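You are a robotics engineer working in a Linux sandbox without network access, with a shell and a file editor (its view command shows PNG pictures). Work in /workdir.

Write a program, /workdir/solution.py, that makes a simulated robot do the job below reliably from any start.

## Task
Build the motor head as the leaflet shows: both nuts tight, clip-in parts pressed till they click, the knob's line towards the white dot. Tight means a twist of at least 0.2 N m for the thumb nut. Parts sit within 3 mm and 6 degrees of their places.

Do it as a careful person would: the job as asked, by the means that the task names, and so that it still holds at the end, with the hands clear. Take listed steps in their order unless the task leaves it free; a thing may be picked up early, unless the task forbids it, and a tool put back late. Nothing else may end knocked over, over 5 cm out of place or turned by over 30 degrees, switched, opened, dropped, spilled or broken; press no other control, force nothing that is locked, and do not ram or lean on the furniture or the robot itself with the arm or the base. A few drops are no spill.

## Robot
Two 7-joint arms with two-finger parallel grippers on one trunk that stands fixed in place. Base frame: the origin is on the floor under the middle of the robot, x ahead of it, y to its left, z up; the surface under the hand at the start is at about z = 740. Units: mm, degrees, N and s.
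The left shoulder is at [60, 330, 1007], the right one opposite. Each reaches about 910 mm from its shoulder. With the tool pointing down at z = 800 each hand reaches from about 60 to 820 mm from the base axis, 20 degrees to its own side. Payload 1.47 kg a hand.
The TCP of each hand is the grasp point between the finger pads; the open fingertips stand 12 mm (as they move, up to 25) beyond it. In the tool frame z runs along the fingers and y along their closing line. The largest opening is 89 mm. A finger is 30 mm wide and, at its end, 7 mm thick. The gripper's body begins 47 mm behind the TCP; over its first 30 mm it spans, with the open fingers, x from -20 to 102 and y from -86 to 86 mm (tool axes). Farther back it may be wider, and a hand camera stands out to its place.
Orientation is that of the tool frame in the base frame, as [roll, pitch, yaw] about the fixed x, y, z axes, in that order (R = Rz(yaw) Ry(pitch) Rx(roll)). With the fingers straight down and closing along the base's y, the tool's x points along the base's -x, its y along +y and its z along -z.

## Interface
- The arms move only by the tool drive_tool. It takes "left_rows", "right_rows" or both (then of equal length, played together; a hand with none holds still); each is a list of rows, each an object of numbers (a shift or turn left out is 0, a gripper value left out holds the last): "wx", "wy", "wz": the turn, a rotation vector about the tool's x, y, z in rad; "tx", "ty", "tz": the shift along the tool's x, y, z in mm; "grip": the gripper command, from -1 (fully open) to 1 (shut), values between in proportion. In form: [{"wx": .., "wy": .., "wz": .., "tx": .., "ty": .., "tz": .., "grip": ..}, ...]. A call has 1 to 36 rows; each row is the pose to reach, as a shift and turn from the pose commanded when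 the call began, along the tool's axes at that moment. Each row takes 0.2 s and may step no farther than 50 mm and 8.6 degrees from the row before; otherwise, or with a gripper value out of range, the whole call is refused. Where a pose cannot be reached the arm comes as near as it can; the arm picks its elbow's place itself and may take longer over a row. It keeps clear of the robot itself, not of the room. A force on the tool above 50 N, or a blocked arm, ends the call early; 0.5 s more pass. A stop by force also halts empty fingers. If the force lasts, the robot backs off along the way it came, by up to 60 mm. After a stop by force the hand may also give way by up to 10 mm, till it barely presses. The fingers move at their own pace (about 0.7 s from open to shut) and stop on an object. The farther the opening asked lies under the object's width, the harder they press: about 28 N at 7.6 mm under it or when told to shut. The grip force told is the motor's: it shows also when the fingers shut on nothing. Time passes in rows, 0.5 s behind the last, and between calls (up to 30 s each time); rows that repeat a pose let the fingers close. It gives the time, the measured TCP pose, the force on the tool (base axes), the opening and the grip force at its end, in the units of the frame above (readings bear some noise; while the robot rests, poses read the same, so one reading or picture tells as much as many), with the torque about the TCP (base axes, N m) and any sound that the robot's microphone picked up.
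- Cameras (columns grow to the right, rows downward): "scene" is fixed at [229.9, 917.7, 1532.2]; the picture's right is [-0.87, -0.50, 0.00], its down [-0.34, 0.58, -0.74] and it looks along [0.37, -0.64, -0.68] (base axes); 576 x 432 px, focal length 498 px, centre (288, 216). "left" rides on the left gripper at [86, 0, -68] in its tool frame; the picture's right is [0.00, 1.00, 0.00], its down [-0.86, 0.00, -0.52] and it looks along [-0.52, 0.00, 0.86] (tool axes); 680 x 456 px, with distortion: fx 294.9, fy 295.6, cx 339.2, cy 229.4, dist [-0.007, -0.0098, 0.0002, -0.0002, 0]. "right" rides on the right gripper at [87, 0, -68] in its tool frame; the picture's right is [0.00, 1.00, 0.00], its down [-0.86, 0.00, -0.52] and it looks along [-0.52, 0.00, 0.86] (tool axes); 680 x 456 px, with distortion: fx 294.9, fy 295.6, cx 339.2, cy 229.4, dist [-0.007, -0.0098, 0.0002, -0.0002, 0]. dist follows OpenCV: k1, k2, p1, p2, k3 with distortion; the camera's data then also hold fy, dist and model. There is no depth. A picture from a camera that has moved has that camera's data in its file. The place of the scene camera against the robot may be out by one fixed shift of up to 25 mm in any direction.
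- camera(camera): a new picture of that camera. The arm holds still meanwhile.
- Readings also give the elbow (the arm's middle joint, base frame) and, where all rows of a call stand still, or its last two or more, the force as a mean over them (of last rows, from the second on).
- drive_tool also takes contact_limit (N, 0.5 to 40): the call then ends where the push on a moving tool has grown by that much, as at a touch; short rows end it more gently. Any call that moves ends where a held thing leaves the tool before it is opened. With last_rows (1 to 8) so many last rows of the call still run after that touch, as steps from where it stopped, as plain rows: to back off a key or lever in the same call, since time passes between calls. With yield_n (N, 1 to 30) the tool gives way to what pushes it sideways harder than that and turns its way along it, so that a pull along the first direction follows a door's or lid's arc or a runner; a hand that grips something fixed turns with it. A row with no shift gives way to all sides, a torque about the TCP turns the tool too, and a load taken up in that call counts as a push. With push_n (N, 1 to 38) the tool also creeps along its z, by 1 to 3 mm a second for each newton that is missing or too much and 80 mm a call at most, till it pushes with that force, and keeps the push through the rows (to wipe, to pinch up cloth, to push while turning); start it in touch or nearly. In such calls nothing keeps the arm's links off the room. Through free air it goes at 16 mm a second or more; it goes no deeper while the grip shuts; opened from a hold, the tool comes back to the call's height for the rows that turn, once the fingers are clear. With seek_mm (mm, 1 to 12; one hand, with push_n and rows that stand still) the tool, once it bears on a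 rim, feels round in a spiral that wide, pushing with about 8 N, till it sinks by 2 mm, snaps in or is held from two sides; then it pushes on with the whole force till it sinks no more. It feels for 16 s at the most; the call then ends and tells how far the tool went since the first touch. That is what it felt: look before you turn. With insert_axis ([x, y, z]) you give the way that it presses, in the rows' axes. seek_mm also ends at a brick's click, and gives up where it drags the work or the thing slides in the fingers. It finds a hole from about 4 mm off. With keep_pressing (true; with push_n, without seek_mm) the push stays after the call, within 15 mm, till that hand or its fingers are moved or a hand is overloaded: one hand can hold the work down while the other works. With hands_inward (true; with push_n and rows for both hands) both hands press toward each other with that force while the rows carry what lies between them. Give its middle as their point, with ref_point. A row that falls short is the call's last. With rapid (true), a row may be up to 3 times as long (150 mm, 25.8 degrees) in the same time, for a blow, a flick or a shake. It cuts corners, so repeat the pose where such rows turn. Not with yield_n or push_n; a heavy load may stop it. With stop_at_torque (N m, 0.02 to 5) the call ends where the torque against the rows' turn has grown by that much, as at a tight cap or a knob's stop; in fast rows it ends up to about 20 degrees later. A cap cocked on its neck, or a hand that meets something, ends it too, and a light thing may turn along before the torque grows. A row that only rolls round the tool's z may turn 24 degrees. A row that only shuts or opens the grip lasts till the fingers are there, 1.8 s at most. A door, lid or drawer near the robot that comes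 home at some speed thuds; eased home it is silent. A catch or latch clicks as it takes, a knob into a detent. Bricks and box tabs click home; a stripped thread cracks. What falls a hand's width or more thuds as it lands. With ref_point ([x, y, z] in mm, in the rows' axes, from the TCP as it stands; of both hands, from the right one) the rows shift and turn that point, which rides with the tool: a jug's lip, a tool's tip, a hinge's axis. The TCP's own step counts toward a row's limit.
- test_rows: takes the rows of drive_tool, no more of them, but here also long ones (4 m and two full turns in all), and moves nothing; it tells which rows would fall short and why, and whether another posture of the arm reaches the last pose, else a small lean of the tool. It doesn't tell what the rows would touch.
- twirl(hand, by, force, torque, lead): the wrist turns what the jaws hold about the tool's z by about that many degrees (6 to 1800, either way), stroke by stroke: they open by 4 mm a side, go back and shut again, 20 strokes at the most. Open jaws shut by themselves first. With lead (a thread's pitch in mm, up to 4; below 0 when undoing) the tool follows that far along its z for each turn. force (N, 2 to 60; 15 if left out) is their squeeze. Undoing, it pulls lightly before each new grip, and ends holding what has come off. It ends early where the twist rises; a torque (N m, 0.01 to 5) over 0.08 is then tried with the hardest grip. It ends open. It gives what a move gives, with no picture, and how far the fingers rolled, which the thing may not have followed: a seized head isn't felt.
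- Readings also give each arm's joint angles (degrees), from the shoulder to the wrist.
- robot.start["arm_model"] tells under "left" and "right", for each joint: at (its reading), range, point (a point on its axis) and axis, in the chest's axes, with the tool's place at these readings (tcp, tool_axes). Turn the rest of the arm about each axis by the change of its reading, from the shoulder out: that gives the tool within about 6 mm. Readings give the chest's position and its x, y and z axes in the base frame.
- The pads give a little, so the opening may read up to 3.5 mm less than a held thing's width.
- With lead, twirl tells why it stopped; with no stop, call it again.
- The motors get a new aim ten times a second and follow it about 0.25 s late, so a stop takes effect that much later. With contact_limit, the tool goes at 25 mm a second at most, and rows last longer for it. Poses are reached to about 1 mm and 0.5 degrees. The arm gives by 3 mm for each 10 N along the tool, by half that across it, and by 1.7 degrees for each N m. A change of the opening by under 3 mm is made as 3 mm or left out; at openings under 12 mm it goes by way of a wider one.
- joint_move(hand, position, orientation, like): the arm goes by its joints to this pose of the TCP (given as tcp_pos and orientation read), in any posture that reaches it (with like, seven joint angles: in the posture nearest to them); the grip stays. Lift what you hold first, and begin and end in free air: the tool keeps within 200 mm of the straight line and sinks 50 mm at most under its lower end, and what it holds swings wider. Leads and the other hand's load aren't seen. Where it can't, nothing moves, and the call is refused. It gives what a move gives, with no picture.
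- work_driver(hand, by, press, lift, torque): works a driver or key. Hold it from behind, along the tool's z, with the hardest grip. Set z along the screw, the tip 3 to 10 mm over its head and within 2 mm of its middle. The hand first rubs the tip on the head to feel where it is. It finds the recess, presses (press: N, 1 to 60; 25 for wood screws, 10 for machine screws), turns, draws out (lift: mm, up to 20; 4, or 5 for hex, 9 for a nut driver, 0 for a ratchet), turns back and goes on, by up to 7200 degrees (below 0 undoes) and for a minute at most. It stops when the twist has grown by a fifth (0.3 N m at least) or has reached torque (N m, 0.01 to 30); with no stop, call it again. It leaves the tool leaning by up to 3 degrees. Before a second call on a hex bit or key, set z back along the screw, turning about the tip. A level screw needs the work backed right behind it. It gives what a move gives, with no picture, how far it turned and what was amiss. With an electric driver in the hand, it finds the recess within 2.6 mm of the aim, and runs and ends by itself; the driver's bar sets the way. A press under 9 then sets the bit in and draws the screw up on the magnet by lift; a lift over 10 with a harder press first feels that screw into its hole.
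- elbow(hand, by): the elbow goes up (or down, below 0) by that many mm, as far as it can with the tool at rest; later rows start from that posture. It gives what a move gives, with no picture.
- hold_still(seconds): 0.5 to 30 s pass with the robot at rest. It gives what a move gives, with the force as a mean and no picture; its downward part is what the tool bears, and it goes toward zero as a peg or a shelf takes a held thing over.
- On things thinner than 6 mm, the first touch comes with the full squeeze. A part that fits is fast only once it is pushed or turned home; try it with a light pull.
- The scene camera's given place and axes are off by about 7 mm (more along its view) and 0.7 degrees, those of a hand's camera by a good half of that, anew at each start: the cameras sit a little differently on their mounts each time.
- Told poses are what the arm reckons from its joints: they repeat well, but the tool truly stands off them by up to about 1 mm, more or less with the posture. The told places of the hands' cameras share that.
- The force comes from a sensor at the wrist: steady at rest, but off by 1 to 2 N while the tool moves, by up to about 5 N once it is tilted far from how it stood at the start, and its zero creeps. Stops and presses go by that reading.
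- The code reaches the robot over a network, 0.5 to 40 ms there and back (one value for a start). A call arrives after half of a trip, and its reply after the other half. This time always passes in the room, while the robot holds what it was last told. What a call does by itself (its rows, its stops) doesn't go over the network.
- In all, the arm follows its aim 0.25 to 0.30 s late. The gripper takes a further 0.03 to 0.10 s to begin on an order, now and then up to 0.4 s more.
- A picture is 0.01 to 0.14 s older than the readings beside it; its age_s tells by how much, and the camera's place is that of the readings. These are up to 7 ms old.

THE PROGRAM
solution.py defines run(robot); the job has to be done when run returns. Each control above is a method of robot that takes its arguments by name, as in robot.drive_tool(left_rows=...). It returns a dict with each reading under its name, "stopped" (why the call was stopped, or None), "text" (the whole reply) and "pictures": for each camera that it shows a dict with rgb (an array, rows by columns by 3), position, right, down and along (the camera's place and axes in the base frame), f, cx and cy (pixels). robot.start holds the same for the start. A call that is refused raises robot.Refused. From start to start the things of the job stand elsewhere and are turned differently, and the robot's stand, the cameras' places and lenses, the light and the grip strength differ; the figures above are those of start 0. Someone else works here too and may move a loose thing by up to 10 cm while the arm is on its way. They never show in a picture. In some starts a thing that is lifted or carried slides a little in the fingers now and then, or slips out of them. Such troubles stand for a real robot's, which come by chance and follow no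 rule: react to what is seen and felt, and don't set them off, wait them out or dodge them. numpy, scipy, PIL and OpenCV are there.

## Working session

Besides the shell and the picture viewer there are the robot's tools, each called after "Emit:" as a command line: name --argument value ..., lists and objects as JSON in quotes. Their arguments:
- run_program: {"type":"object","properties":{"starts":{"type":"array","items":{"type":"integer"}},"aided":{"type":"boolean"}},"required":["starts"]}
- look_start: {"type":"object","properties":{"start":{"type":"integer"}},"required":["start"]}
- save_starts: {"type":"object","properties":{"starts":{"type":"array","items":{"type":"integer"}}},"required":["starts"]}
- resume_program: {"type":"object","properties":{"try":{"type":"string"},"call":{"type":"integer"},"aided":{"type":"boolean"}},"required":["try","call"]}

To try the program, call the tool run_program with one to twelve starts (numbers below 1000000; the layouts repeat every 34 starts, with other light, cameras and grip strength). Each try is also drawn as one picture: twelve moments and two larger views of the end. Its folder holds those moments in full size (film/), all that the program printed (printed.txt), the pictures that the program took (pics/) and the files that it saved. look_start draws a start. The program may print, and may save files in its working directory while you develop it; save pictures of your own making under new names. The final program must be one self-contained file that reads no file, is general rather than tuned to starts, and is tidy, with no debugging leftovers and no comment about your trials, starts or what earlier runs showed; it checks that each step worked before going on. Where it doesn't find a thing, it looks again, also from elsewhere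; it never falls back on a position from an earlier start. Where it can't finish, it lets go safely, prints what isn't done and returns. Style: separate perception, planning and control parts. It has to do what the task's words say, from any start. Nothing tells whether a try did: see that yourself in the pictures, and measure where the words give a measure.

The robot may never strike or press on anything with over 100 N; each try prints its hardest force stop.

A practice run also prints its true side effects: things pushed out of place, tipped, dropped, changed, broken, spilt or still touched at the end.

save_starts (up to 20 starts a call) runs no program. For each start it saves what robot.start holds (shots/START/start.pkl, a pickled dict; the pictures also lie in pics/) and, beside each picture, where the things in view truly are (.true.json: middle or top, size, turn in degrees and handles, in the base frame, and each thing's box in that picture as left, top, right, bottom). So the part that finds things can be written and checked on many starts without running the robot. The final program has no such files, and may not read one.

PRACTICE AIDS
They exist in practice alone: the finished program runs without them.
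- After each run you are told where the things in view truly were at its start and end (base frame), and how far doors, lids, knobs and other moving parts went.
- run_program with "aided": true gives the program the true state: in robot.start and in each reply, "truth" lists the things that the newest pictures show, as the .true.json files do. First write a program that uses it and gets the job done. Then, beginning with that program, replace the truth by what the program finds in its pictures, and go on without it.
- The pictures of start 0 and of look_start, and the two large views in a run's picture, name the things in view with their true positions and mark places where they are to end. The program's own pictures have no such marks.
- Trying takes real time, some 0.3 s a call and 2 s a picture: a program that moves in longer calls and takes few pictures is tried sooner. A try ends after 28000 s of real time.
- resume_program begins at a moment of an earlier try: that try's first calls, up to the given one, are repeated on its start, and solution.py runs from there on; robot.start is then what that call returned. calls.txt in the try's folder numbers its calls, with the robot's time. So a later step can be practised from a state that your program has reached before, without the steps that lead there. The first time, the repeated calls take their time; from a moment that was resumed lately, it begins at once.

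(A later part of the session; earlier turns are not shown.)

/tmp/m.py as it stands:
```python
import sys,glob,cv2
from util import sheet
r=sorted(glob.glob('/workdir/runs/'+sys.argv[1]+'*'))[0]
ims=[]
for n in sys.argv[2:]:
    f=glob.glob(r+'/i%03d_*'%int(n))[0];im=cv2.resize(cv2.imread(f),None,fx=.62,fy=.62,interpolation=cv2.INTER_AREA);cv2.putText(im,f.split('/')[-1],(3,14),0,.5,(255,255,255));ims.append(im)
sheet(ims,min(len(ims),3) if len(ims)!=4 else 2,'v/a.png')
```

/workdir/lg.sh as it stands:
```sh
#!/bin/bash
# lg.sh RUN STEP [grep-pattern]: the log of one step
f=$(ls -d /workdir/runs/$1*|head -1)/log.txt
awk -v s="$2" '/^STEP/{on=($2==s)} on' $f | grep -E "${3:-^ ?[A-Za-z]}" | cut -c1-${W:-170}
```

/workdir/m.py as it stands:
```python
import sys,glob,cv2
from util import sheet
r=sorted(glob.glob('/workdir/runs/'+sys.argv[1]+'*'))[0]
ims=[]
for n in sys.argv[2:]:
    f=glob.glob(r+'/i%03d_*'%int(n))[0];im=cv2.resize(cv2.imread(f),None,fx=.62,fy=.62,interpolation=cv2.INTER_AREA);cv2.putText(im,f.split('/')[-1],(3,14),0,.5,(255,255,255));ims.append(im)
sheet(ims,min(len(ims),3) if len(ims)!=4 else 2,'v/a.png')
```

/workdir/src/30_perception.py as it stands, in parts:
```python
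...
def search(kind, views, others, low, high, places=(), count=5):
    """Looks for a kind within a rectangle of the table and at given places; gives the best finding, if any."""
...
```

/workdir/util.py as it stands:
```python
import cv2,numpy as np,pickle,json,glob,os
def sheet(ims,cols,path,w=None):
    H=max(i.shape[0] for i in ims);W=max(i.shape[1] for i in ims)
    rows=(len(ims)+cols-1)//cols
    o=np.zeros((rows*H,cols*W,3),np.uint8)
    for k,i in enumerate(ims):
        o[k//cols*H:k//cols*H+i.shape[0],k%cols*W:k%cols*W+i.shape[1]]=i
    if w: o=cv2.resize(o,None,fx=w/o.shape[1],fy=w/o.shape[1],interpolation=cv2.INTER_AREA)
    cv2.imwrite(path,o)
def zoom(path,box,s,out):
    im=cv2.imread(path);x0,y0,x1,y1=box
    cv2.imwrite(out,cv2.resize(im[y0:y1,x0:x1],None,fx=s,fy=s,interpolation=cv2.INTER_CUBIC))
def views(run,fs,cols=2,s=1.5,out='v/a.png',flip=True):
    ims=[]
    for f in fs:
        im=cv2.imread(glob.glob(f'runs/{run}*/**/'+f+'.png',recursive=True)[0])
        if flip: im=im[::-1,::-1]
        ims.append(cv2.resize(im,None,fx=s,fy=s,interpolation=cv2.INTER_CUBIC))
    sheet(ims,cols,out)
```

```bash
cd /workdir && cat > t_hold.py <<'E'
import glob,re,numpy as np,collections
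def holds():
  rows=[]
  for d in sorted(glob.glob('runs/03*')):
    L=open(d+'/log.txt').read().split('\n');cam=0;first=None
    for i,l in enumerate(L):
        if l.endswith(' camera'): cam=int(l.split()[0][1:])
        if l.startswith('TRANSFER'): tr=l
        m=re.match(r' hold (.*) change (\S+) s(\S+) q(\S+) dw(\S+)',l)
        if m:
            H=[re.search(r'\[(.*)\] tilt (\S+)/(\S+) yaw (\S+)/(\S+)',x) for x in L[i+1:i+3] if x.startswith(' HELD')]
            H=[(np.linalg.norm([float(v) for v in h[1].split()]),min(abs(float(h[2])-float(h[3])),abs(180-float(h[2])-float(h[3])))) for h in H]
            H=[h for h in H if h[0]<40]
            rows.append(dict(run=d[5:],cam=cam,kind=m[1],change=float(m[2]),s=float(m[3]),q=float(m[4]),off=min(H)[0] if H else np.nan,tilt=min(H)[1] if H else np.nan,w=re.search(r' w(\d+)',tr)[1]))
  return rows
if __name__=='__main__':
  rows=holds()
  for k in dict.fromkeys(r['kind'] for r in rows):
    R=[r for r in rows if r['kind']==k];good=[r for r in R if r['off']<2.3 and r['tilt']<3];bad=[r for r in R if r['off']>=2.8 or r['tilt']>=4]
    P=lambda key:np.percentile([r[key] for r in good or R],(0,5,50,95,100)).round(2)
    print(k,len(R),len(good),'s',P('s')[:3],'change',P('change')[2:],'BAD:',['%s#%d %.0fmm %.0f° s%.2f c%.1f'%(r['run'][1:3]+r['run'][-2:],r['cam'],r['off'],r['tilt'],r['s'],r['change']) for r in bad])
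E
./py t_hold.py
```

```text
cord post 96 87 s [0.35 0.43 0.62] change [0.48 1.48 1.7 ] BAD: ['3335#111 2mm 4° s0.39 c0.3', '3335#114 2mm 4° s0.47 c0.4', '3350#47 4mm 2° s0.57 c0.9', '3350#50 4mm 2° s0.46 c0.7']
speed board 48 46 s [0.38 0.5  0.69] change [0.34 0.57 0.64] BAD: ['3243#173 1mm 4° s0.74 c0.6', '3243#176 2mm 4° s0.58 c0.5']
capacitor 58 55 s [0.36 0.48 0.72] change [0.31 0.57 0.66] BAD: ['3335#244 1mm 6° s0.38 c0.4', '3335#247 1mm 5° s0.37 c0.3']
relay 58 52 s [0.68 0.73 0.85] change [0.21 0.52 0.78] BAD: ['3356#424 4mm 0° s0.88 c0.8']
silencer 90 81 s [0.22 0.32 0.47] change [0.23 0.67 1.17] BAD: ['3249#528 3mm 0° s0.26 c0.6', '3350#475 5mm 5° s0.26 c0.5', '3350#478 5mm 5° s0.44 c0.6', '3353#575 5mm 4° s0.30 c0.4', '3353#578 5mm 4° s0.44 c1.2', '3356#479 3mm 1° s0.36 c0.3', '3356#482 3mm 1° s0.34 c0.4']
exhaust filter 40 36 s [0.77 0.78 0.86] change [0.18 0.46 0.55] BAD: ['3248#539 3mm 1° s0.70 c0.4']
gasket 43 29 s [0.42 0.46 0.55] change [0.55 0.84 1.31] BAD: ['3166#597 3mm 0° s0.51 c2.0', '3240#535 4mm 2° s0.73 c1.8', '3241#454 4mm 2° s0.71 c1.2', '3249#608 4mm 4° s0.81 c0.7', '3335#493 11mm 13° s0.34 c3.7', '3335#496 11mm 13° s0.42 c4.9', '3335#535 0mm 5° s0.43 c0.4', '3335#538 1mm 5° s0.44 c0.4', '3353#739 3mm 0° s0.52 c2.0']
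motor 38 36 s [0.53 0.6  0.68] change [0.24 0.51 0.76] BAD: []
motor mount 56 52 s [0.51 0.54 0.64] change [0.38 0.96 1.01] BAD: ['3055#785 5mm 1° s0.70 c1.0', '3055#788 5mm 1° s0.68 c2.0']
cover 74 66 s [0.48 0.49 0.82] change [0.32 0.74 0.97] BAD: ['3353#879 4mm 0° s0.15 c0.4', '3353#882 5mm 0° s0.60 c3.1', '3353#930 6mm 0° s0.82 c3.6', '3356#881 3mm 0° s0.42 c1.4', '3356#884 4mm 0° s0.63 c2.3', '3356#972 6mm 0° s0.86 c3.3']
thumb nut 72 72 s [0.66 0.69 0.76] change [0.33 0.59 0.7 ] BAD: []
pilot lens 62 53 s [0.28 0.42 0.55] change [0.2  0.49 0.66] BAD: ['3143#690 12mm 0° s0.32 c0.1', '3143#693 12mm 0° s0.22 c0.1']
rocker 36 22 s [0.35 0.39 0.62] change [0.23 0.77 0.8 ] BAD: ['3143#866 3mm 0° s0.58 c1.5', '3143#869 3mm 0° s0.61 c1.3', '3166#909 2mm 7° s0.47 c1.6', '3166#912 2mm 7° s0.41 c0.8', '3353#1252 3mm 11° s0.37 c0.3', '3353#1255 3mm 11° s0.42 c0.5', '3353#1633 1mm 4° s0.42 c0.8', '3353#1636 2mm 4° s0.44 c0.7']
knob 36 25 s [0.47 0.53 0.67] change [0.21 0.41 0.54] BAD: ['3356#1387 4mm 0° s0.44 c1.6', '3356#1390 4mm 0° s0.69 c2.4']
air filter pad 32 32 s [0.46 0.47 0.58] change [0.3  0.65 0.79] BAD: []
vent cap 32 16 s [0.53 0.53 0.7 ] change [0.35 0.49 0.5 ] BAD: ['3147#1122 3mm 0° s0.70 c0.2', '3160#1020 3mm 0° s0.60 c0.4']
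handle 32 25 s [0.64 0.67 0.78] change [0.44 0.88 0.95] BAD: []
```

```bash
cd /workdir && cat > t_peck.py <<'E'
import glob,re,numpy as np,collections,sys
S=collections.defaultdict(list)
for d in sorted(glob.glob('runs/'+sys.argv[1]+'*')):
    for blk in open(d+'/log.txt').read().split('TRANSFER ')[1:]:
        P=re.findall(r' peck (.*) aim \[(.*)\] at \[(.*)\] gap',blk)
        if P:
            low=re.search(r' lowered .* (\S+)',blk);h=re.search(r'(left|right) tilt \d+>(\d+)',blk)
            S[P[0][0]].append((len(P),bool(low),np.array(P[-1][2].split(),float),h[1][0]+h[2],d[-2:],low and float(low[1])))
for k,v in S.items():
    ok=np.array([x[2][:2] for x in v if x[1]])
    print(k,'n',' '.join(str(x[0])+('' if x[1] else '!') for x in v),'mean',ok.mean(0).round(1),'sd',ok.std(0).round(1))
for k in sys.argv[2:]: print('; '.join('%s %s n%d %s %s'%(x[4],x[3],x[0],x[2].round(1),x[5]) for x in S[k]))
E
./py t_peck.py 03 'motor mount'; ./lg.sh 033_start56 10 'track|hand' | sed -e 's/  */ /g' | head -6
```

```text
cord post n 1 1 1 1 5 1 4 3 3 1 1 4 1 1 4 1 3 6 3 1 1 1 3 1 1 1 3 4 1 3 4 1 3 1 1 4 1 1 1 1 10 1 4 3 4 1 1 3 mean [0.2 0.1] sd [0.6 0.6]
speed board n 1 1 3 22! 7 1 1 1 1 1 22! 1 1 3 5 1 1 9 5 6 5 1 1 8 mean [ 0.1 -0.1] sd [0.7 0.5]
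capacitor n 1 1 1 1 1 1 1 1 1 1 1 1 1 1 1 1 1 1 1 1 1 1 1 1 1 1 1 1 1 mean [-0.2 -0.1] sd [0.4 0.4]
relay n 1 1 1 1 3 1 4 1 3 1 1 3 1 1 1 1 1 1 1 1 1 1 1 1 8 3 4 1 6 mean [ 0.7 -0.1] sd [0.5 0.4]
silencer n 1 1 2 1 4 1 1 3 1 1 1 1 1 4 1 1 1 1 1 1 1 1 1 1 1 1 1 3 1 1 1 1 2 1 16 4 22! 1 1 2 mean [ 0.1 -0.1] sd [0.6 0.7]
exhaust filter n 3 5 3 4 4 3 22! 4 3 6 1 5 4 4 4 4 1 1 1 3 mean [ 0.3 -0.1] sd [0.8 1.1]
gasket n 1 1 1 1 1 1 1 1 1 1 1 1 1 1 1 4 1 1 1 1 mean [0.  0.1] sd [0.5 0.3]
motor n 1 1 1 1 1 1 1 1 1 1 1 1 1 1 1 1 1 1 1 mean [ 0.1 -0.1] sd [0.2 0.5]
motor mount n 13 22! 1 4 1 1 3 4 10 1 6 1 1 3! 1 3 1 13 2 1 10 22 12 4 10 20 1 mean [ 0.  -0.2] sd [1.1 0.4]
cover n 1 1 22! 22! 22! 22! 22! 22! 22! 22! 22! 22! 22! 22! 1 1 1 3 7 1 1 1 1 1 1 15 4 1 22! 6 22! 22! 22! 1 mean [-0.   0.1] sd [0.9 0.4]
thumb nut n 6 1 1 1 4 4 3 1 1 1 14 2 1 5 3 1 4 3 1 2 1 1 1 1 4 1 3 1 1 1 3 2 1 1 1 1 mean [0.2 0. ] sd [0.5 0.9]
pilot lens n 1 1 1 4 1 1 1 1 1 1 4 1 1 1 1 1 1 1 1 1 mean [-0.5 -0.1] sd [0.5 0.3]
rocker n 5 2 2 4 4 3 5 1 1 6 6 1 2 1 14 5 6 4 mean [0.4 0.1] sd [0.8 0.6]
knob n 1 3 1 1 2 1 1 1 1 1 1 1 1 1 1 3 1 mean [-0.1  0. ] sd [0.4 0.4]
air filter pad n 1 1 1 1 1 1 1 1 1 1 1 1 1 1 mean [-0.1 -0.2] sd [0.3 0.2]
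vent cap n 3 1 1 5 1 1 3 6 3 1 1 1 6 1 3 2 mean [-0.6  0.1] sd [0.8 0.3]
handle n 2 4 2 1 1 5 1 1 1 1 1 1 1 4 1 1 mean [-0.6  0.1] sd [0.6 0.4]
37 l30 n13 [ 2.3 -0.1  8.3] 7.1; 37 l0 n22 [-2.  -1.8  9.6] None; 37 l0 n1 [-0.  -0.2 -0.1] -0.1; 44 l15 n4 [-0.8 -0.1 -1. ] -1.0; 45 r15 n1 [ 0.1  0.3 -0.8] -0.8; 45 r15 n1 [-0.1 -0.   0.3] 0.3; 55 l0 n3 [-0.2 -0.7  0.4] 0.4; 43 l30 n4 [ 0.2 -0.6  3.5] -1.3; 47 r30 n10 [ 0.9 -0.9  8.2] 3.1; 47 l0 n1 [-0.   0.2  0.5] 0.5; 60 l0 n6 [-0.8  0.4  5.6] 4.1; 66 r15 n1 [0.5 0.1 1.9] 0.2; 67 r0 n1 [-0.2 -0.5  0.2] 0.2; 40 r30 n3 [ 0.9  0.2 10.4] None; 41 r45 n1 [-0.   0.   4.9] -4.0; 43 l30 n3 [-0.6 -0.3  0.7] 0.7; 46 l15 n1 [ 0.3 -0.1  0.5] 0.5; 48 l30 n13 [-2.2 -0.3  7.6] 7.1; 48 l0 n2 [-0.4 -0.7  0.1] 0.1; 49 r30 n1 [ 0.2 -0.2 -0.3] -0.3; 35 r15 n10 [-1.  -0.7  7.4] 1.9; 37 l30 n22 [-2.3 -0.2  7.9] 5.1; 37 l0 n12 [ 1.3 -0.2  1. ] -1.9; 53 l15 n4 [ 0.5  0.8 -0.5] -0.5; 56 r15 n10 [ 0.2 -0.3  7.9] 3.2; 56 l0 n20 [ 2.6 -0.2  8.4] 5.5; 56 l0 n1 [-0.1 -0.2  0.4] 0.4
 track motor mount q5.4 s0.83 d[ 0.26 -0.31 0. ] r[ 0. 0. -0.] i116_motor_mount
 track motor mount q5.6 s0.63 d[ 0.29 -0.46 0. ] r[ 0. 0. -0.] i117_motor_mount
 track motor q3.3 s0.81 d[ 0.54 0.62 -0. ] r[0. 0. 0.04] i118_motor
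 hand motor mount q5.3 s0.60 d[ 0.42 -0.25 0.44] r[ 0.07 -2.19 0.02]; q5.5 s0.64 d[ 0.44 -0.33 0.46] r[ 0.13 -2.3 0.04]; i119_hand
 track motor q3.4 s0.83 d[-0.07 -1.01 0. ] r[0. 0. 0.01] i120_motor
 hand motor mount q5.3 s0.61 d[0.37 0.15 0.39] r[-0. -1.53 -0. ]; q5.3 s0.62 d[0.39 0.18 0.41] r[ 0. -1.58 0. ]; i121_hand
```

```bash
cd /workdir && cat >> t_peck.py <<'E'
if len(sys.argv)==2:
  for k,v in S.items(): print(k,' '.join('%.0f>%.0f'%(h,l) for h,l in sorted([(x[2][2],x[5]) for x in v if x[1]])[-9:]))
E
./py t_peck.py 03 | tail -17;  W=175 ./lg.sh 033_start53 15 'TRANSFER|SETBACK|DIFF|TRUE|HELD|hold|set down|track rocker|felt|lowered' | sed -e 's/  */ /g' | head -22; ./py m.py 033_start53 $(./lg.sh 033_start53 15 'track rocker|hand' | head -4 | sed -e 's/.* i\([0-9]*\)_.*/\1/')
```

```text
cord post 3>2 4>3 9>-1 9>9 9>0 9>9 9>1 11>1 14>5
speed board 2>2 2>2 3>3 3>3 8>2 9>1 9>2 9>1 9>1
capacitor 10>6 10>6 10>6 10>6 10>6 10>6 11>5 11>5 13>5
relay 8>-0 9>5 9>1 9>4 9>5 9>5 9>5 9>5 10>3
silencer 0>0 0>0 0>0 0>0 0>0 0>0 0>0 3>-2 14>-2
exhaust filter 14>2 14>10 14>11 14>10 14>1 14>10 14>3 14>10 14>10
gasket 0>0 0>0 0>0 1>1 1>1 1>1 1>1 2>1 4>4
motor 4>2 4>4 5>0 5>0 5>5 5>1 5>1 6>2 7>7
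motor mount 5>-4 6>4 7>2 8>7 8>3 8>5 8>3 8>7 8>6
cover -0>-0 -0>-0 -0>-0 -0>-0 0>0 0>0 0>0 1>1 4>4
thumb nut 6>6 6>6 6>6 6>6 6>6 8>6 8>6 10>6 11>6
pilot lens 3>3 3>3 3>3 3>3 3>3 3>3 3>3 6>1 6>6
rocker 4>4 5>5 6>3 6>6 6>1 10>10 12>-1 13>-0 14>6
knob 1>1 1>1 1>1 1>1 1>1 1>1 1>1 1>1 1>1
air filter pad 8>8 8>8 8>8 8>8 8>8 8>8 8>8 8>8 12>12
vent cap 3>2 3>3 3>2 3>2 3>2 4>2 4>2 5>2 8>6
handle 0>0 1>1 1>1 1>1 1>1 1>1 1>1 1>1 1>0
TRANSFER rocker [401.53 68.37 752.5 ] lean 0 left tilt 0>0 w33 to cover
 track rocker q4.1 s0.75 d[0.13 0.89 0. ] r[0. 0. 1.5] i290_rocker
 track rocker q4.5 s0.58 d[-0.29 -0.98 0. ] r[ 0. 0. -0.69] i291_rocker
 hold rocker change 0.27 s0.37 q2.8 dw0.0
 HELD rocker true-model in tool [ 0.5 0.2 -3.2] tilt 11/0 yaw 94.0/93.4
 hold rocker change 0.52 s0.42 q3.0 dw0.0
 HELD rocker true-model in tool [ 0.6 0.6 -3. ] tilt 11/0 yaw 94.0/93.5
 lowered rocker 9.5
 felt rocker 11.98 False
 felt rocker 12.08 False
 felt rocker 11.58 False
SETBACK the rocker isn't seated call 1296
 track rocker q2.1 s0.43 d[1. 0.49 0. ] r[ 0. 0. -1.17] i300_rocker
TRANSFER rocker [552.39 221.51 884.64] lean 22 left tilt 8>30 w26 to table [580. 455. 740.]
 track rocker q3.2 s0.68 d[-0.21 -0.28 0. ] r[0. 0. 0.07] i302_rocker
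 track rocker q3.0 s0.67 d[-0.18 -0.44 0. ] r[0. 0. 0.29] i303_rocker
SETBACK the rocker slipped out of the fingers call 1320
 TRUE rocker [632. 455. 753.] in deck [-272.8 29.3 0.5] yaw 177.0 tilt 180.0 model off None
TRANSFER rocker [631.87 456.01 752.5 ] lean 180 left tilt 0>0 w33 to table [525. 515. 765.]
 track rocker q3.8 s0.80 d[-0.04 -0.2 0. ] r[-0. 0. -0.48] i308_rocker
 track rocker q4.6 s0.86 d[0.23 0.34 0. ] r[ 0. 0. -0.1] i309_rocker
 set down 2.2
```

View /workdir/v/a.png

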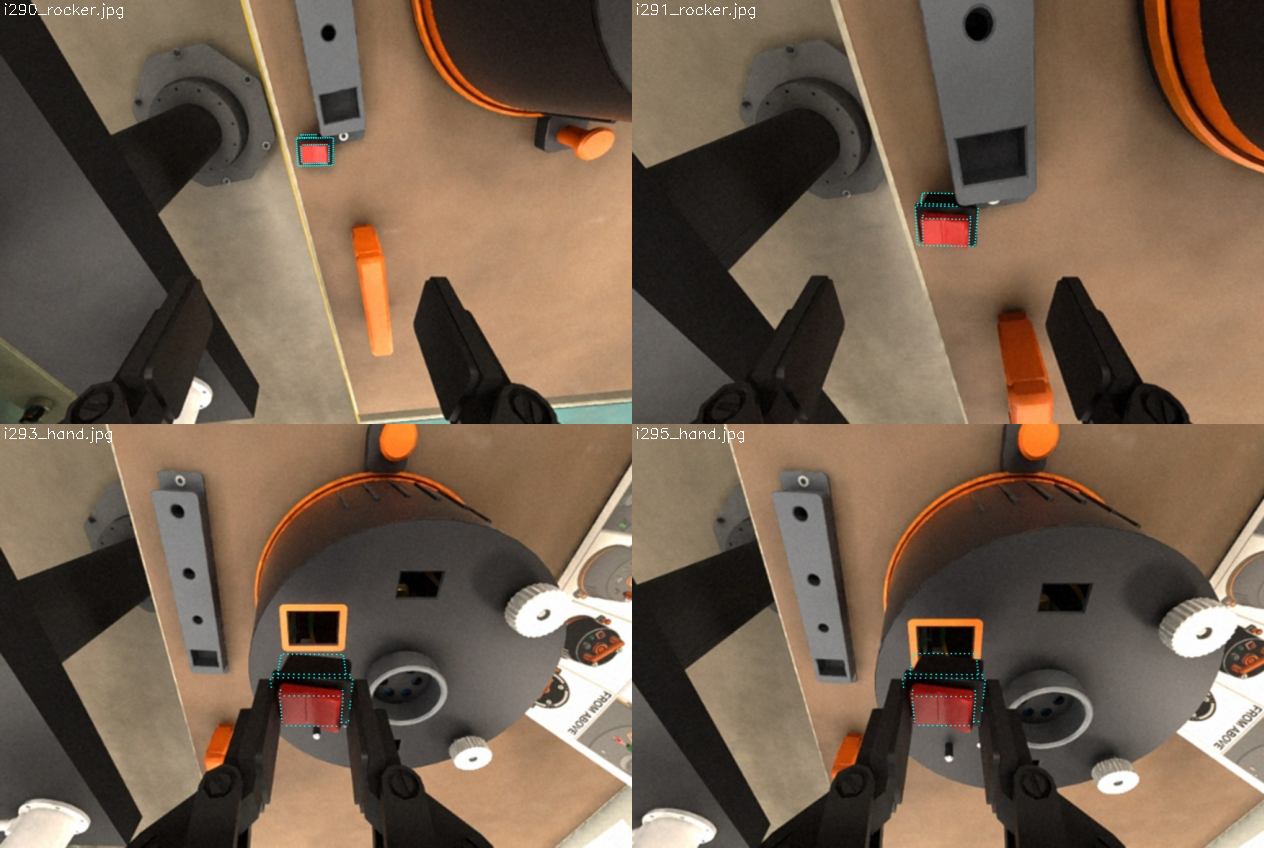

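```bash
cd /workdir && wc -l src/* && cat src/60_job*
```

```text
   295 src/10_geometry.py
   307 src/20_catalogue.py
   742 src/30_perception.py
   779 src/40_planning.py
   259 src/50_control.py
   444 src/60_job.py
  2826 total


# ======================================================================================
# The job
# ======================================================================================

# Where each camera stands for the first look round, where on the table it looks, and the bearing of the picture's top.
SURVEY = {
    "left": (((430, 120, 1060), (600, 180), -140), ((620, 0, 1120), (620, 60), -100), ((610, 180, 1130), (620, 180), 0),
             ((760, 430, 1110), (720, 430), 0), ((600, 680, 1110), (620, 620), 40), ((640, 400, 1120), (620, 330), 90),
             ((440, 500, 1100), (540, 500), 120)),
    "right": (((430, -200, 1060), (600, -150), 130), ((640, -20, 1120), (620, -60), 90), ((600, -100, 1130), (600, -60), 0),
              ((760, -230, 1110), (760, -230), 0), ((620, -400, 1110), (640, -330), -70),
              ((440, -330, 1100), (540, -300), -110)),
}

ATTEMPTS = 12      # at each step
MOVES = 8          # of parts in one attempt
FEELS = 22         # for a part's place
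SEATED = 1.8       # how far above its seat a part may be felt
NUT_TORQUE = 0.35  # N m
NEARBY = 110       # how far about a place a look at it shows things well


class Job:
    """Works through the leaflet."""

    def __init__(self, robot):
        self.world, readings = World(), dict(robot.start)
        self.arms = {hand: Arm(robot, hand, readings, self.world) for hand in HANDS}
        self.arm, self.transfer = self.arms["left"], None
        self.doubts, self.bad_spots, self.dragged, self.stirred = collections.Counter(), [], np.zeros(3), True

    def use(self, hand):
        """Gives an arm the table to itself, and parks the other; with no hand, both."""
        for other in self.arms.values():
            if other.hand != hand and distance(other.tool, parking_pose(other.hand)) > 20:
                other.rise()
                other.travel(parking_pose(other.hand))
        self.arm = self.arms.get(hand, self.arm)
        return self.arm

    @property
    def clicked(self):
        """Whether a click has been heard in this step."""
        return any(arm.clicks for arm in self.arms.values())

    def doubt(self, reason, place=None, times=2):
        """Raises a setback on a sign that may be false, but only the first few times in a step."""
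        self.doubts[reason] += 1
        if self.doubts[reason] <= times:
            raise Setback(reason, place)

    # ---- Looking ----

    def look_round(self):
        views = []
        for hand, stations in SURVEY.items():
            arm = self.use(hand)
            arm.grip(OPEN)
            arm.rise()
            for eye, target, bearing in stations:
                arm.travel(looking_pose(eye, (*target, TABLE_TOP), bearing))
                views.append(arm.look())
        return views

    def survey(self):
        self.world.survey(self.look_round())

    def inspect(self, place, wanted=()):
        """Looks at a place from three sides, and brings what is known of it up to date."""
        world, point = self.world, np.array([*place[:2], TABLE_TOP])
        arm, views = self.use(nearest_hand(point)), []
        arm.grip(OPEN)
        for side in 50 * sum(self.doubts.values()) + np.arange(0, 360, 120):
            tool = viewpoint(arm.hand, point, side, arm.relief(), arm.joints)
            if tool is not None:
                arm.travel(tool)
                views.append(arm.look())
        world.review(views)
        for part in world.loose():
            if apart(part.centre, point) < 25 and part.kind.shape.radius < 100 and len(world.showing(part, views)) > 1:
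                world.reconsider(part, views)
        for kind in {*wanted, *(thing.kind for thing in world.lost if apart(thing.centre, point) < NEARBY)}:
            if views and kind.grips and kind in world.missing():
                world.refind(kind, views, point)

    def seek(self, kind):
        """The loose parts of a kind, or the deck. If none is known, it is looked for all over and on top of things."""
        def known():
            return [thing for thing in self.world.of(kind) if thing not in self.world.seats]
        if not known():
            self.world.review(self.look_round())
        for thing in [thing for large in (DECK, COVER, MOTOR, RACK) for thing in self.world.of(large)]:
            if not known():
                self.inspect(thing.centre, [kind])
        if not known():
            raise Setback(f"the {kind.name} wasn't found")
        return known()

    def watch(self, thing, view):
        """Brings a thing's pose up to date by a picture; gives how far it was off."""
        known = thing.centre
        if not self.world.track(thing, [view]):
            raise Setback(f"the {thing.kind.name} isn't where it was", known)
        return apart(thing.centre, known)

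    def check_hold(self, view):
        """Makes sure by a picture that the part lies in the fingers as it did."""
        arm, part = self.arm, self.arm.part
        found = self.world.seen_in_hand(part, view)
        change = outline_change(view, part, found.thing)
        trace("hold", self, found, change)
        if found.support > 0.55 and part.kind in (COVER, MOTOR, GASKET) and change < 3:
            part.pose, arm.part_in_hand = found.thing.pose, inverse(arm.tool) @ found.thing.pose
        elif found.support > 0.5 and change > 1.9 or abs(arm.width - arm.held_width) > 3:
            self.doubt(f"the {part.kind.name} has slid in the fingers", times=3)
        if part.kind is KNOB:
            face_pointer(part, [view])
            arm.part_in_hand = inverse(arm.tool) @ part.pose

    # ---- Handling ----

    def reach(self, transfer):
        """Brings the open fingers round a part; gives the tool's pose there, or None if the part lies otherwise."""
        arm, part = self.use(transfer.hand), transfer.part
        grasp = inverse(part.pose) @ transfer.take

        def as_planned():
            return distance(part.pose @ grasp, transfer.take) < 6 and angle_between(part.pose @ grasp, transfer.take) < 8
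        arm.grip(OPEN)
        way, view = arm.hover(transfer.take), arm.look()
        for thing in self.world.gone(view):
            self.doubt(f"the {thing.kind.name} has been moved", thing.centre)
        self.watch(part, view)
        if not as_planned():
            return None
        tool, narrowing = part.pose @ grasp, np.linspace(transfer.grip.openings[1], OPEN, 6)
        height = max(40, hand_lift(relief_without(self.world), tool[:3, :3], tool[:3, 3], narrowing, ROOMY) + 10)
        arm.descend(way, shift(z=height) @ tool)
        if self.watch(part, arm.look()) > 3.5:
            self.doubt(f"the {part.kind.name} isn't lying as it seemed to", part.centre, 1)
        if not as_planned():
            arm.rise()
            return None
        tool = part.pose @ grasp
        arm.grip(transfer.grip.openings[1])
        arm.settle(shift(z=height) @ tool)
        if arm.feel(shift(z=4) @ tool, 5, step=5) or arm.feel(tool, 5) and distance(arm.tool, tool) > 2:
            raise Setback(f"the hand met something on its way to the {part.kind.name}", part.centre)
        return tool

    def put_down(self, place):
        """Sets the held part down on the table."""
        arm, part = self.arm, self.arm.part
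        tool = place @ inverse(arm.part_in_hand)
        self.bad_spots.append((moved(place, part.kind.shape.centre), 50))
        early = 24 + 10 * self.doubts["any"]
        arm.descend(arm.hover(tool), shift(z=early) @ tool)
        arm.feel(shift(z=5) @ tool, 3, step=3) or arm.feel(shift(z=-12) @ tool, 3)
        if arm.tool[2, 3] > tool[2, 3] + 4:
            arm.feel(tool, 7)
        off = abs(arm.tool[2, 3] - tool[2, 3])
        trace("set down", arm.tool[2, 3] - tool[2, 3])
        self.bad_spots.pop()
        arm.part, part.pose = None, place
        arm.leave(self.transfer.grip)
        if off > 4 or self.transfer.grip.patch is None or not part.kind.is_resting(place):
            self.inspect(part.centre)

    def line_up(self, base, seat):
        """Brings the held part over its seat by what the camera shows; gives the tool's pose for the part's seat."""
        arm, kind = self.arm, self.arm.part.kind

        def seated():
            return base.pose @ seat @ inverse(arm.part_in_hand)

        def check():
            view = arm.look()
            if kind is not COVER and self.watch(base, view) > 8:
                self.doubt(f"the {base.kind.name} has been moved", base.centre)
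            self.check_hold(view)
        way = arm.hover(seated())
        check()
        arm.descend(way, shift(z=kind.entry + 25) @ seated())
        check()
        return seated()

    def insert(self, base, seat):
        """Feels for the way into the held part's seat, and lowers it as far as the hand has room."""
        arm, kind = self.arm, self.arm.part.kind
        tool = self.line_up(base, seat)
        gap = release_gap(arm.relief(), tool, self.transfer.grip, kind)
        if gap is None:
            raise Setback(f"the {kind.name} lies badly in the fingers")
        bottom, inside, misses = gap or -3, max(kind.entry - kind.lead_in, gap + 0.5), []

        def height():
            return arm.tool[2, 3] - tool[2, 3]
        arm.settle(shift(z=kind.entry + 20) @ tool)
        if arm.feel(shift(z=kind.entry + 6) @ tool, 3.5, step=3):
            raise Setback(f"the {kind.name} met something above its place")
        for _ in range(FEELS):
            aim = shift(*next_offset(kind, misses)) @ tool
            if misses:
                arm.move(shift(z=3) @ arm.aim, shift(z=misses[-1][1] + 3) @ aim, step=3)
            arm.feel(shift(z=bottom) @ aim, kind.touch, step=0.3 * kind.touch)
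            offset = arm.tool[:3, 3] - tool[:3, 3]
            trace("peck", kind.name, aim, tool, offset, gap)
            shove = 36 if kind.tight else 10 if kind.push >= 30 and len(misses) > 3 else 0
            if shove and offset[2] >= inside and promising(kind, offset[2], misses):
                arm.press(shove, lambda: height() < inside - 1.5)
                if height() >= inside and not kind.tight:
                    arm.wriggle()
                trace("shoved", height())
            if height() < inside:
                break
            misses.append(((offset + aim[:3, 3] - tool[:3, 3]) * (0.5, 0.5, 0), offset[2]))
        else:
            raise Setback(f"the {kind.name} didn't go into its place")
        if height() > gap + 1:
            arm.feel(shift(z=bottom - 3 - height()) @ arm.aim, 3 * kind.touch)
        trace("lowered", kind.name, height())
        if kind.tight and offset[2] < 2 and not self.clicked:
            arm.turn_over()
            raise Setback(f"the {kind.name} is upside down")

    def carry_out(self, transfer):
        """Moves a part as planned; tells whether it did, or has only seen that the plan has to be made anew."""
        part, base = transfer.part, transfer.base
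        seat = base and inverse(base.pose) @ transfer.place
        trace("transfer", transfer)
        if base and part.kind is COVER:
            self.preview(transfer)
        tool = self.reach(transfer)
        if tool is None:
            return False
        arm, self.transfer = self.arm, transfer
        arm.take(part, transfer.grip, tool, part.kind.squeeze if base else max(part.kind.squeeze, 3))
        arm.rise(20)
        if base is None:
            self.put_down(transfer.place)
            return True
        self.insert(base, seat)
        if part.kind is NUT:
            arm.tighten(NUT_TORQUE)
        arm.part, part.pose = None, base.pose @ levelled(seat)
        arm.leave(transfer.grip)
        return True

    def preview(self, transfer):
        """Looks at a base with the empty hand, as the hand will stand there with a part that hides it."""
        arm, tool = self.use(transfer.hand), transfer.place @ inverse(transfer.part.pose) @ transfer.take
        arm.grip(OPEN)
        arm.hover(tool)
        if self.watch(transfer.base, arm.look()) > 8:
            self.doubt(f"the {transfer.base.kind.name} has been moved", transfer.base.centre)

    def slide(self, move):
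        """Slides the deck or a part over what it lies on."""
        arm, thing = self.use(move.hand), move.thing
        grasp = inverse(thing.pose) @ move.take
        trace("slide", thing.kind.name, move.way)
        arm.grip(OPEN)
        way = arm.hover(move.take)
        if self.watch(thing, arm.look()) > 5:
            raise Setback(f"the {thing.kind.name} has been moved", thing.centre)
        arm.grip(move.opening)
        arm.descend(way, pose(move.take[:3, :3], moved(thing.pose, grasp[:3, 3])))
        arm.grip(0)
        start = arm.tool[:3, 3]
        arm.feel(shift(*move.way + 2 * unit(move.way)) @ arm.aim, move.force, step=3)
        arm.follow([arm.tool], 3)
        gone = (arm.tool[:3, 3] - start) * (1, 1, 0)
        self.dragged = self.dragged + gone * (thing.kind is DECK)
        self.world.place(thing, shift(*gone) @ thing.pose)
        arm.grip(move.opening)
        arm.rise(25)
        self.inspect(thing.centre)

    def press_home(self, part, seat):
        """Feels with the fingertips how high a part stands, and presses it till it is down and a clip has clicked."""
        kind, relief = part.kind, relief_without(self.world, part)
        point = moved(seat, (*kind.push_point, kind.shape.high[2]))
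        tools = {hand: pressing_pose(hand, point, kind.push_opening, relief, self.arms[hand].joints) for hand in HANDS}
        hands = [hand for hand in HANDS if tools[hand] is not None]
        if not hands:
            raise Setback(f"the {kind.name} can't be reached to press it", point)
        arm = self.use(max(hands, key=lambda hand: lean(tools[hand]) + 5 * (hand == self.arm.hand)))
        tool = tools[arm.hand]
        arm.grip(kind.push_opening)
        near = shift(z=kind.entry + 4) @ tool
        arm.descend(arm.hover(tool), near)
        arm.settle(near)

        def height():
            return arm.tool[2, 3] - tool[2, 3]
        for last in (False, False, True):
            touched = arm.feel(shift(z=-6) @ tool, 3)
            felt = height()
            trace("felt", kind.name, felt, self.clicked)
            down = touched and -3 < felt < SEATED + 1.2 * self.clicked
            entered = touched and felt < kind.entry - (0 if kind.tight else 1.5)
            if down and (self.clicked or not kind.clips) or last or not entered:
                break
            arm.press(kind.push, lambda: self.clicked if kind.clips else height() < 0.5)
            arm.move(shift(z=3) @ arm.aim, step=3)
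        if down and kind.tight:
            arm.press(38)
        arm.rise(20)
        if not down:
            part.pose = shift(z=max(felt, 0)) @ seat if touched else part.pose
            raise Setback(f"the {kind.name} isn't seated", point)
        if kind.tight and not self.clicked:
            part.pose = seat @ kind.reversal()
            raise Setback(f"the {kind.name} is upside down", point)
        if kind.clips and not self.clicked:
            self.doubt(f"the {kind.name} hasn't clicked", point, 2)

    def check_seat(self, part, base, seat):
        """Makes sure by a picture that a part which isn't pressed lies in its place."""
        arm = self.arm
        arm.grip(OPEN)
        view = arm.look()
        if part.kind is not COVER:
            self.watch(base, view)
        self.watch(part, view)
        aside, _, angle = misfit(part, base.pose @ seat)
        trace("lies", part.kind.name, aside, angle)
        if aside > 2.4 or angle > 5:
            self.doubt(f"the {part.kind.name} lies off its place", part.centre, 3)

    # ---- The steps ----

    def make_room(self):
        """Brings the deck within reach, and takes parts away from where they would be boxed in."""
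        deck = self.seek(DECK)[0]
        for _ in range(MOVES):
            move = next_chore(self.world, deck, self.dragged)
            if move is None:
                break
            self.slide(move) if isinstance(move, Slide) else self.carry_out(move)

    def bring(self, kind, base, seat):
        """Brings a part of a kind into a seat, unless one is there already that needs only pressing; gives the part."""
        part = lodged(self.world, kind, base.pose @ seat)
        self.doubts["lodged"] += part is not None
        if part and (self.doubts["lodged"] % 3 or self.clicked):
            grasp = next(plan_grasps(self.world, part, base), None) if kind is NUT else None
            if grasp and self.reach(grasp) is not None:
                self.arm.tighten(NUT_TORQUE)
                self.arm.rise(25)
            return part
        for _ in range(MOVES):
            if kind is COVER:
                self.inspect(self.seek(kind)[0].centre)
            parts = [part] if part in self.world.things else self.seek(kind)
            move = next_move(self.world, parts, base, seat)
            if move is None:
                self.make_room()
                raise Setback(f"no way was found to move the {kind.name}", parts[0].centre)
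            if isinstance(move, Slide):
                self.slide(move)
            elif self.carry_out(move) and move.base is base:
                return move.part
        raise Setback(f"the {kind.name} didn't come to lie as planned")

    def fit(self, kind, base_kind, seat):
        """One attempt at a step of the leaflet."""
        base = (self.world.of(base_kind) or self.seek(base_kind))[0]
        part = self.bring(kind, base, seat)
        if kind.push:
            self.press_home(part, base.pose @ seat)
        if kind in (GASKET, MOUNT, COVER, KNOB):
            self.check_seat(part, base, seat)
        self.world.seats[part] = seat
        trace("after", part, self, base.pose @ seat)

    def empty_hand(self):
        """Takes the hand up, and puts what it holds down on the table."""
        arm = self.arm
        arm.aim = arm.tool
        arm.rise(15)
        if arm.part:
            place = plan_set_down(self.world, self.transfer, inverse(arm.part_in_hand), self.bad_spots)
            self.put_down(self.transfer.take @ arm.part_in_hand if place is None else place)

    def recover(self, place):
        """Empties the hand, and finds out anew where things are: about a place, and where any have been lost."""
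        self.empty_hand()
        visited = []
        while self.world.table and place is not None and len(visited) < 4:
            self.inspect(place)
            visited.append(place)
            place = next((thing.centre for thing in self.world.lost
                          if all(apart(thing.centre, other) > NEARBY for other in visited)), None)

    def persist(self, action, *arguments):
        """Tries an action till it works, with a fresh look after each setback; tells whether it did work."""
        self.doubts.clear()
        self.world.failures.clear()
        for arm in self.arms.values():
            arm.clicks = 0
        place = None
        for _ in range(ATTEMPTS):
            try:
                if place is not None:
                    self.recover(place)
                    place = None
                action(*arguments)
                return True
            except Setback as setback:
                print(f"Setback: {setback}.")
                trace("SETBACK", setback, self)
                self.doubts["any"] += 1
                self.stirred = True
                self.world.failures.append((self.arm.hand, self.arm.errand))
                if place is None:
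                    place = self.arm.tool[:3, 3] if setback.place is None else setback.place
        return False

    def withdraw(self):
        if self.arm.part:
            self.empty_hand()
        self.use(None)

    def build(self):
        """Works through the steps; gives those that aren't done."""
        steps = list(STEPS[len(self.world.seats):])
        while steps and (self.world.table or self.persist(self.survey)):
            trace("step", len(STEPS) - len(steps), self)
            if self.stirred:
                self.persist(self.make_room)
                self.stirred = False
            if not self.persist(self.fit, *steps[0]):
                break
            steps.pop(0)
        self.persist(self.withdraw)
        return steps


def run(robot):
    left = Job(robot).build()
    print("Not done: " + ", ".join(kind.name for kind, _, _ in left) + "." if left else "The motor head is built.")
```

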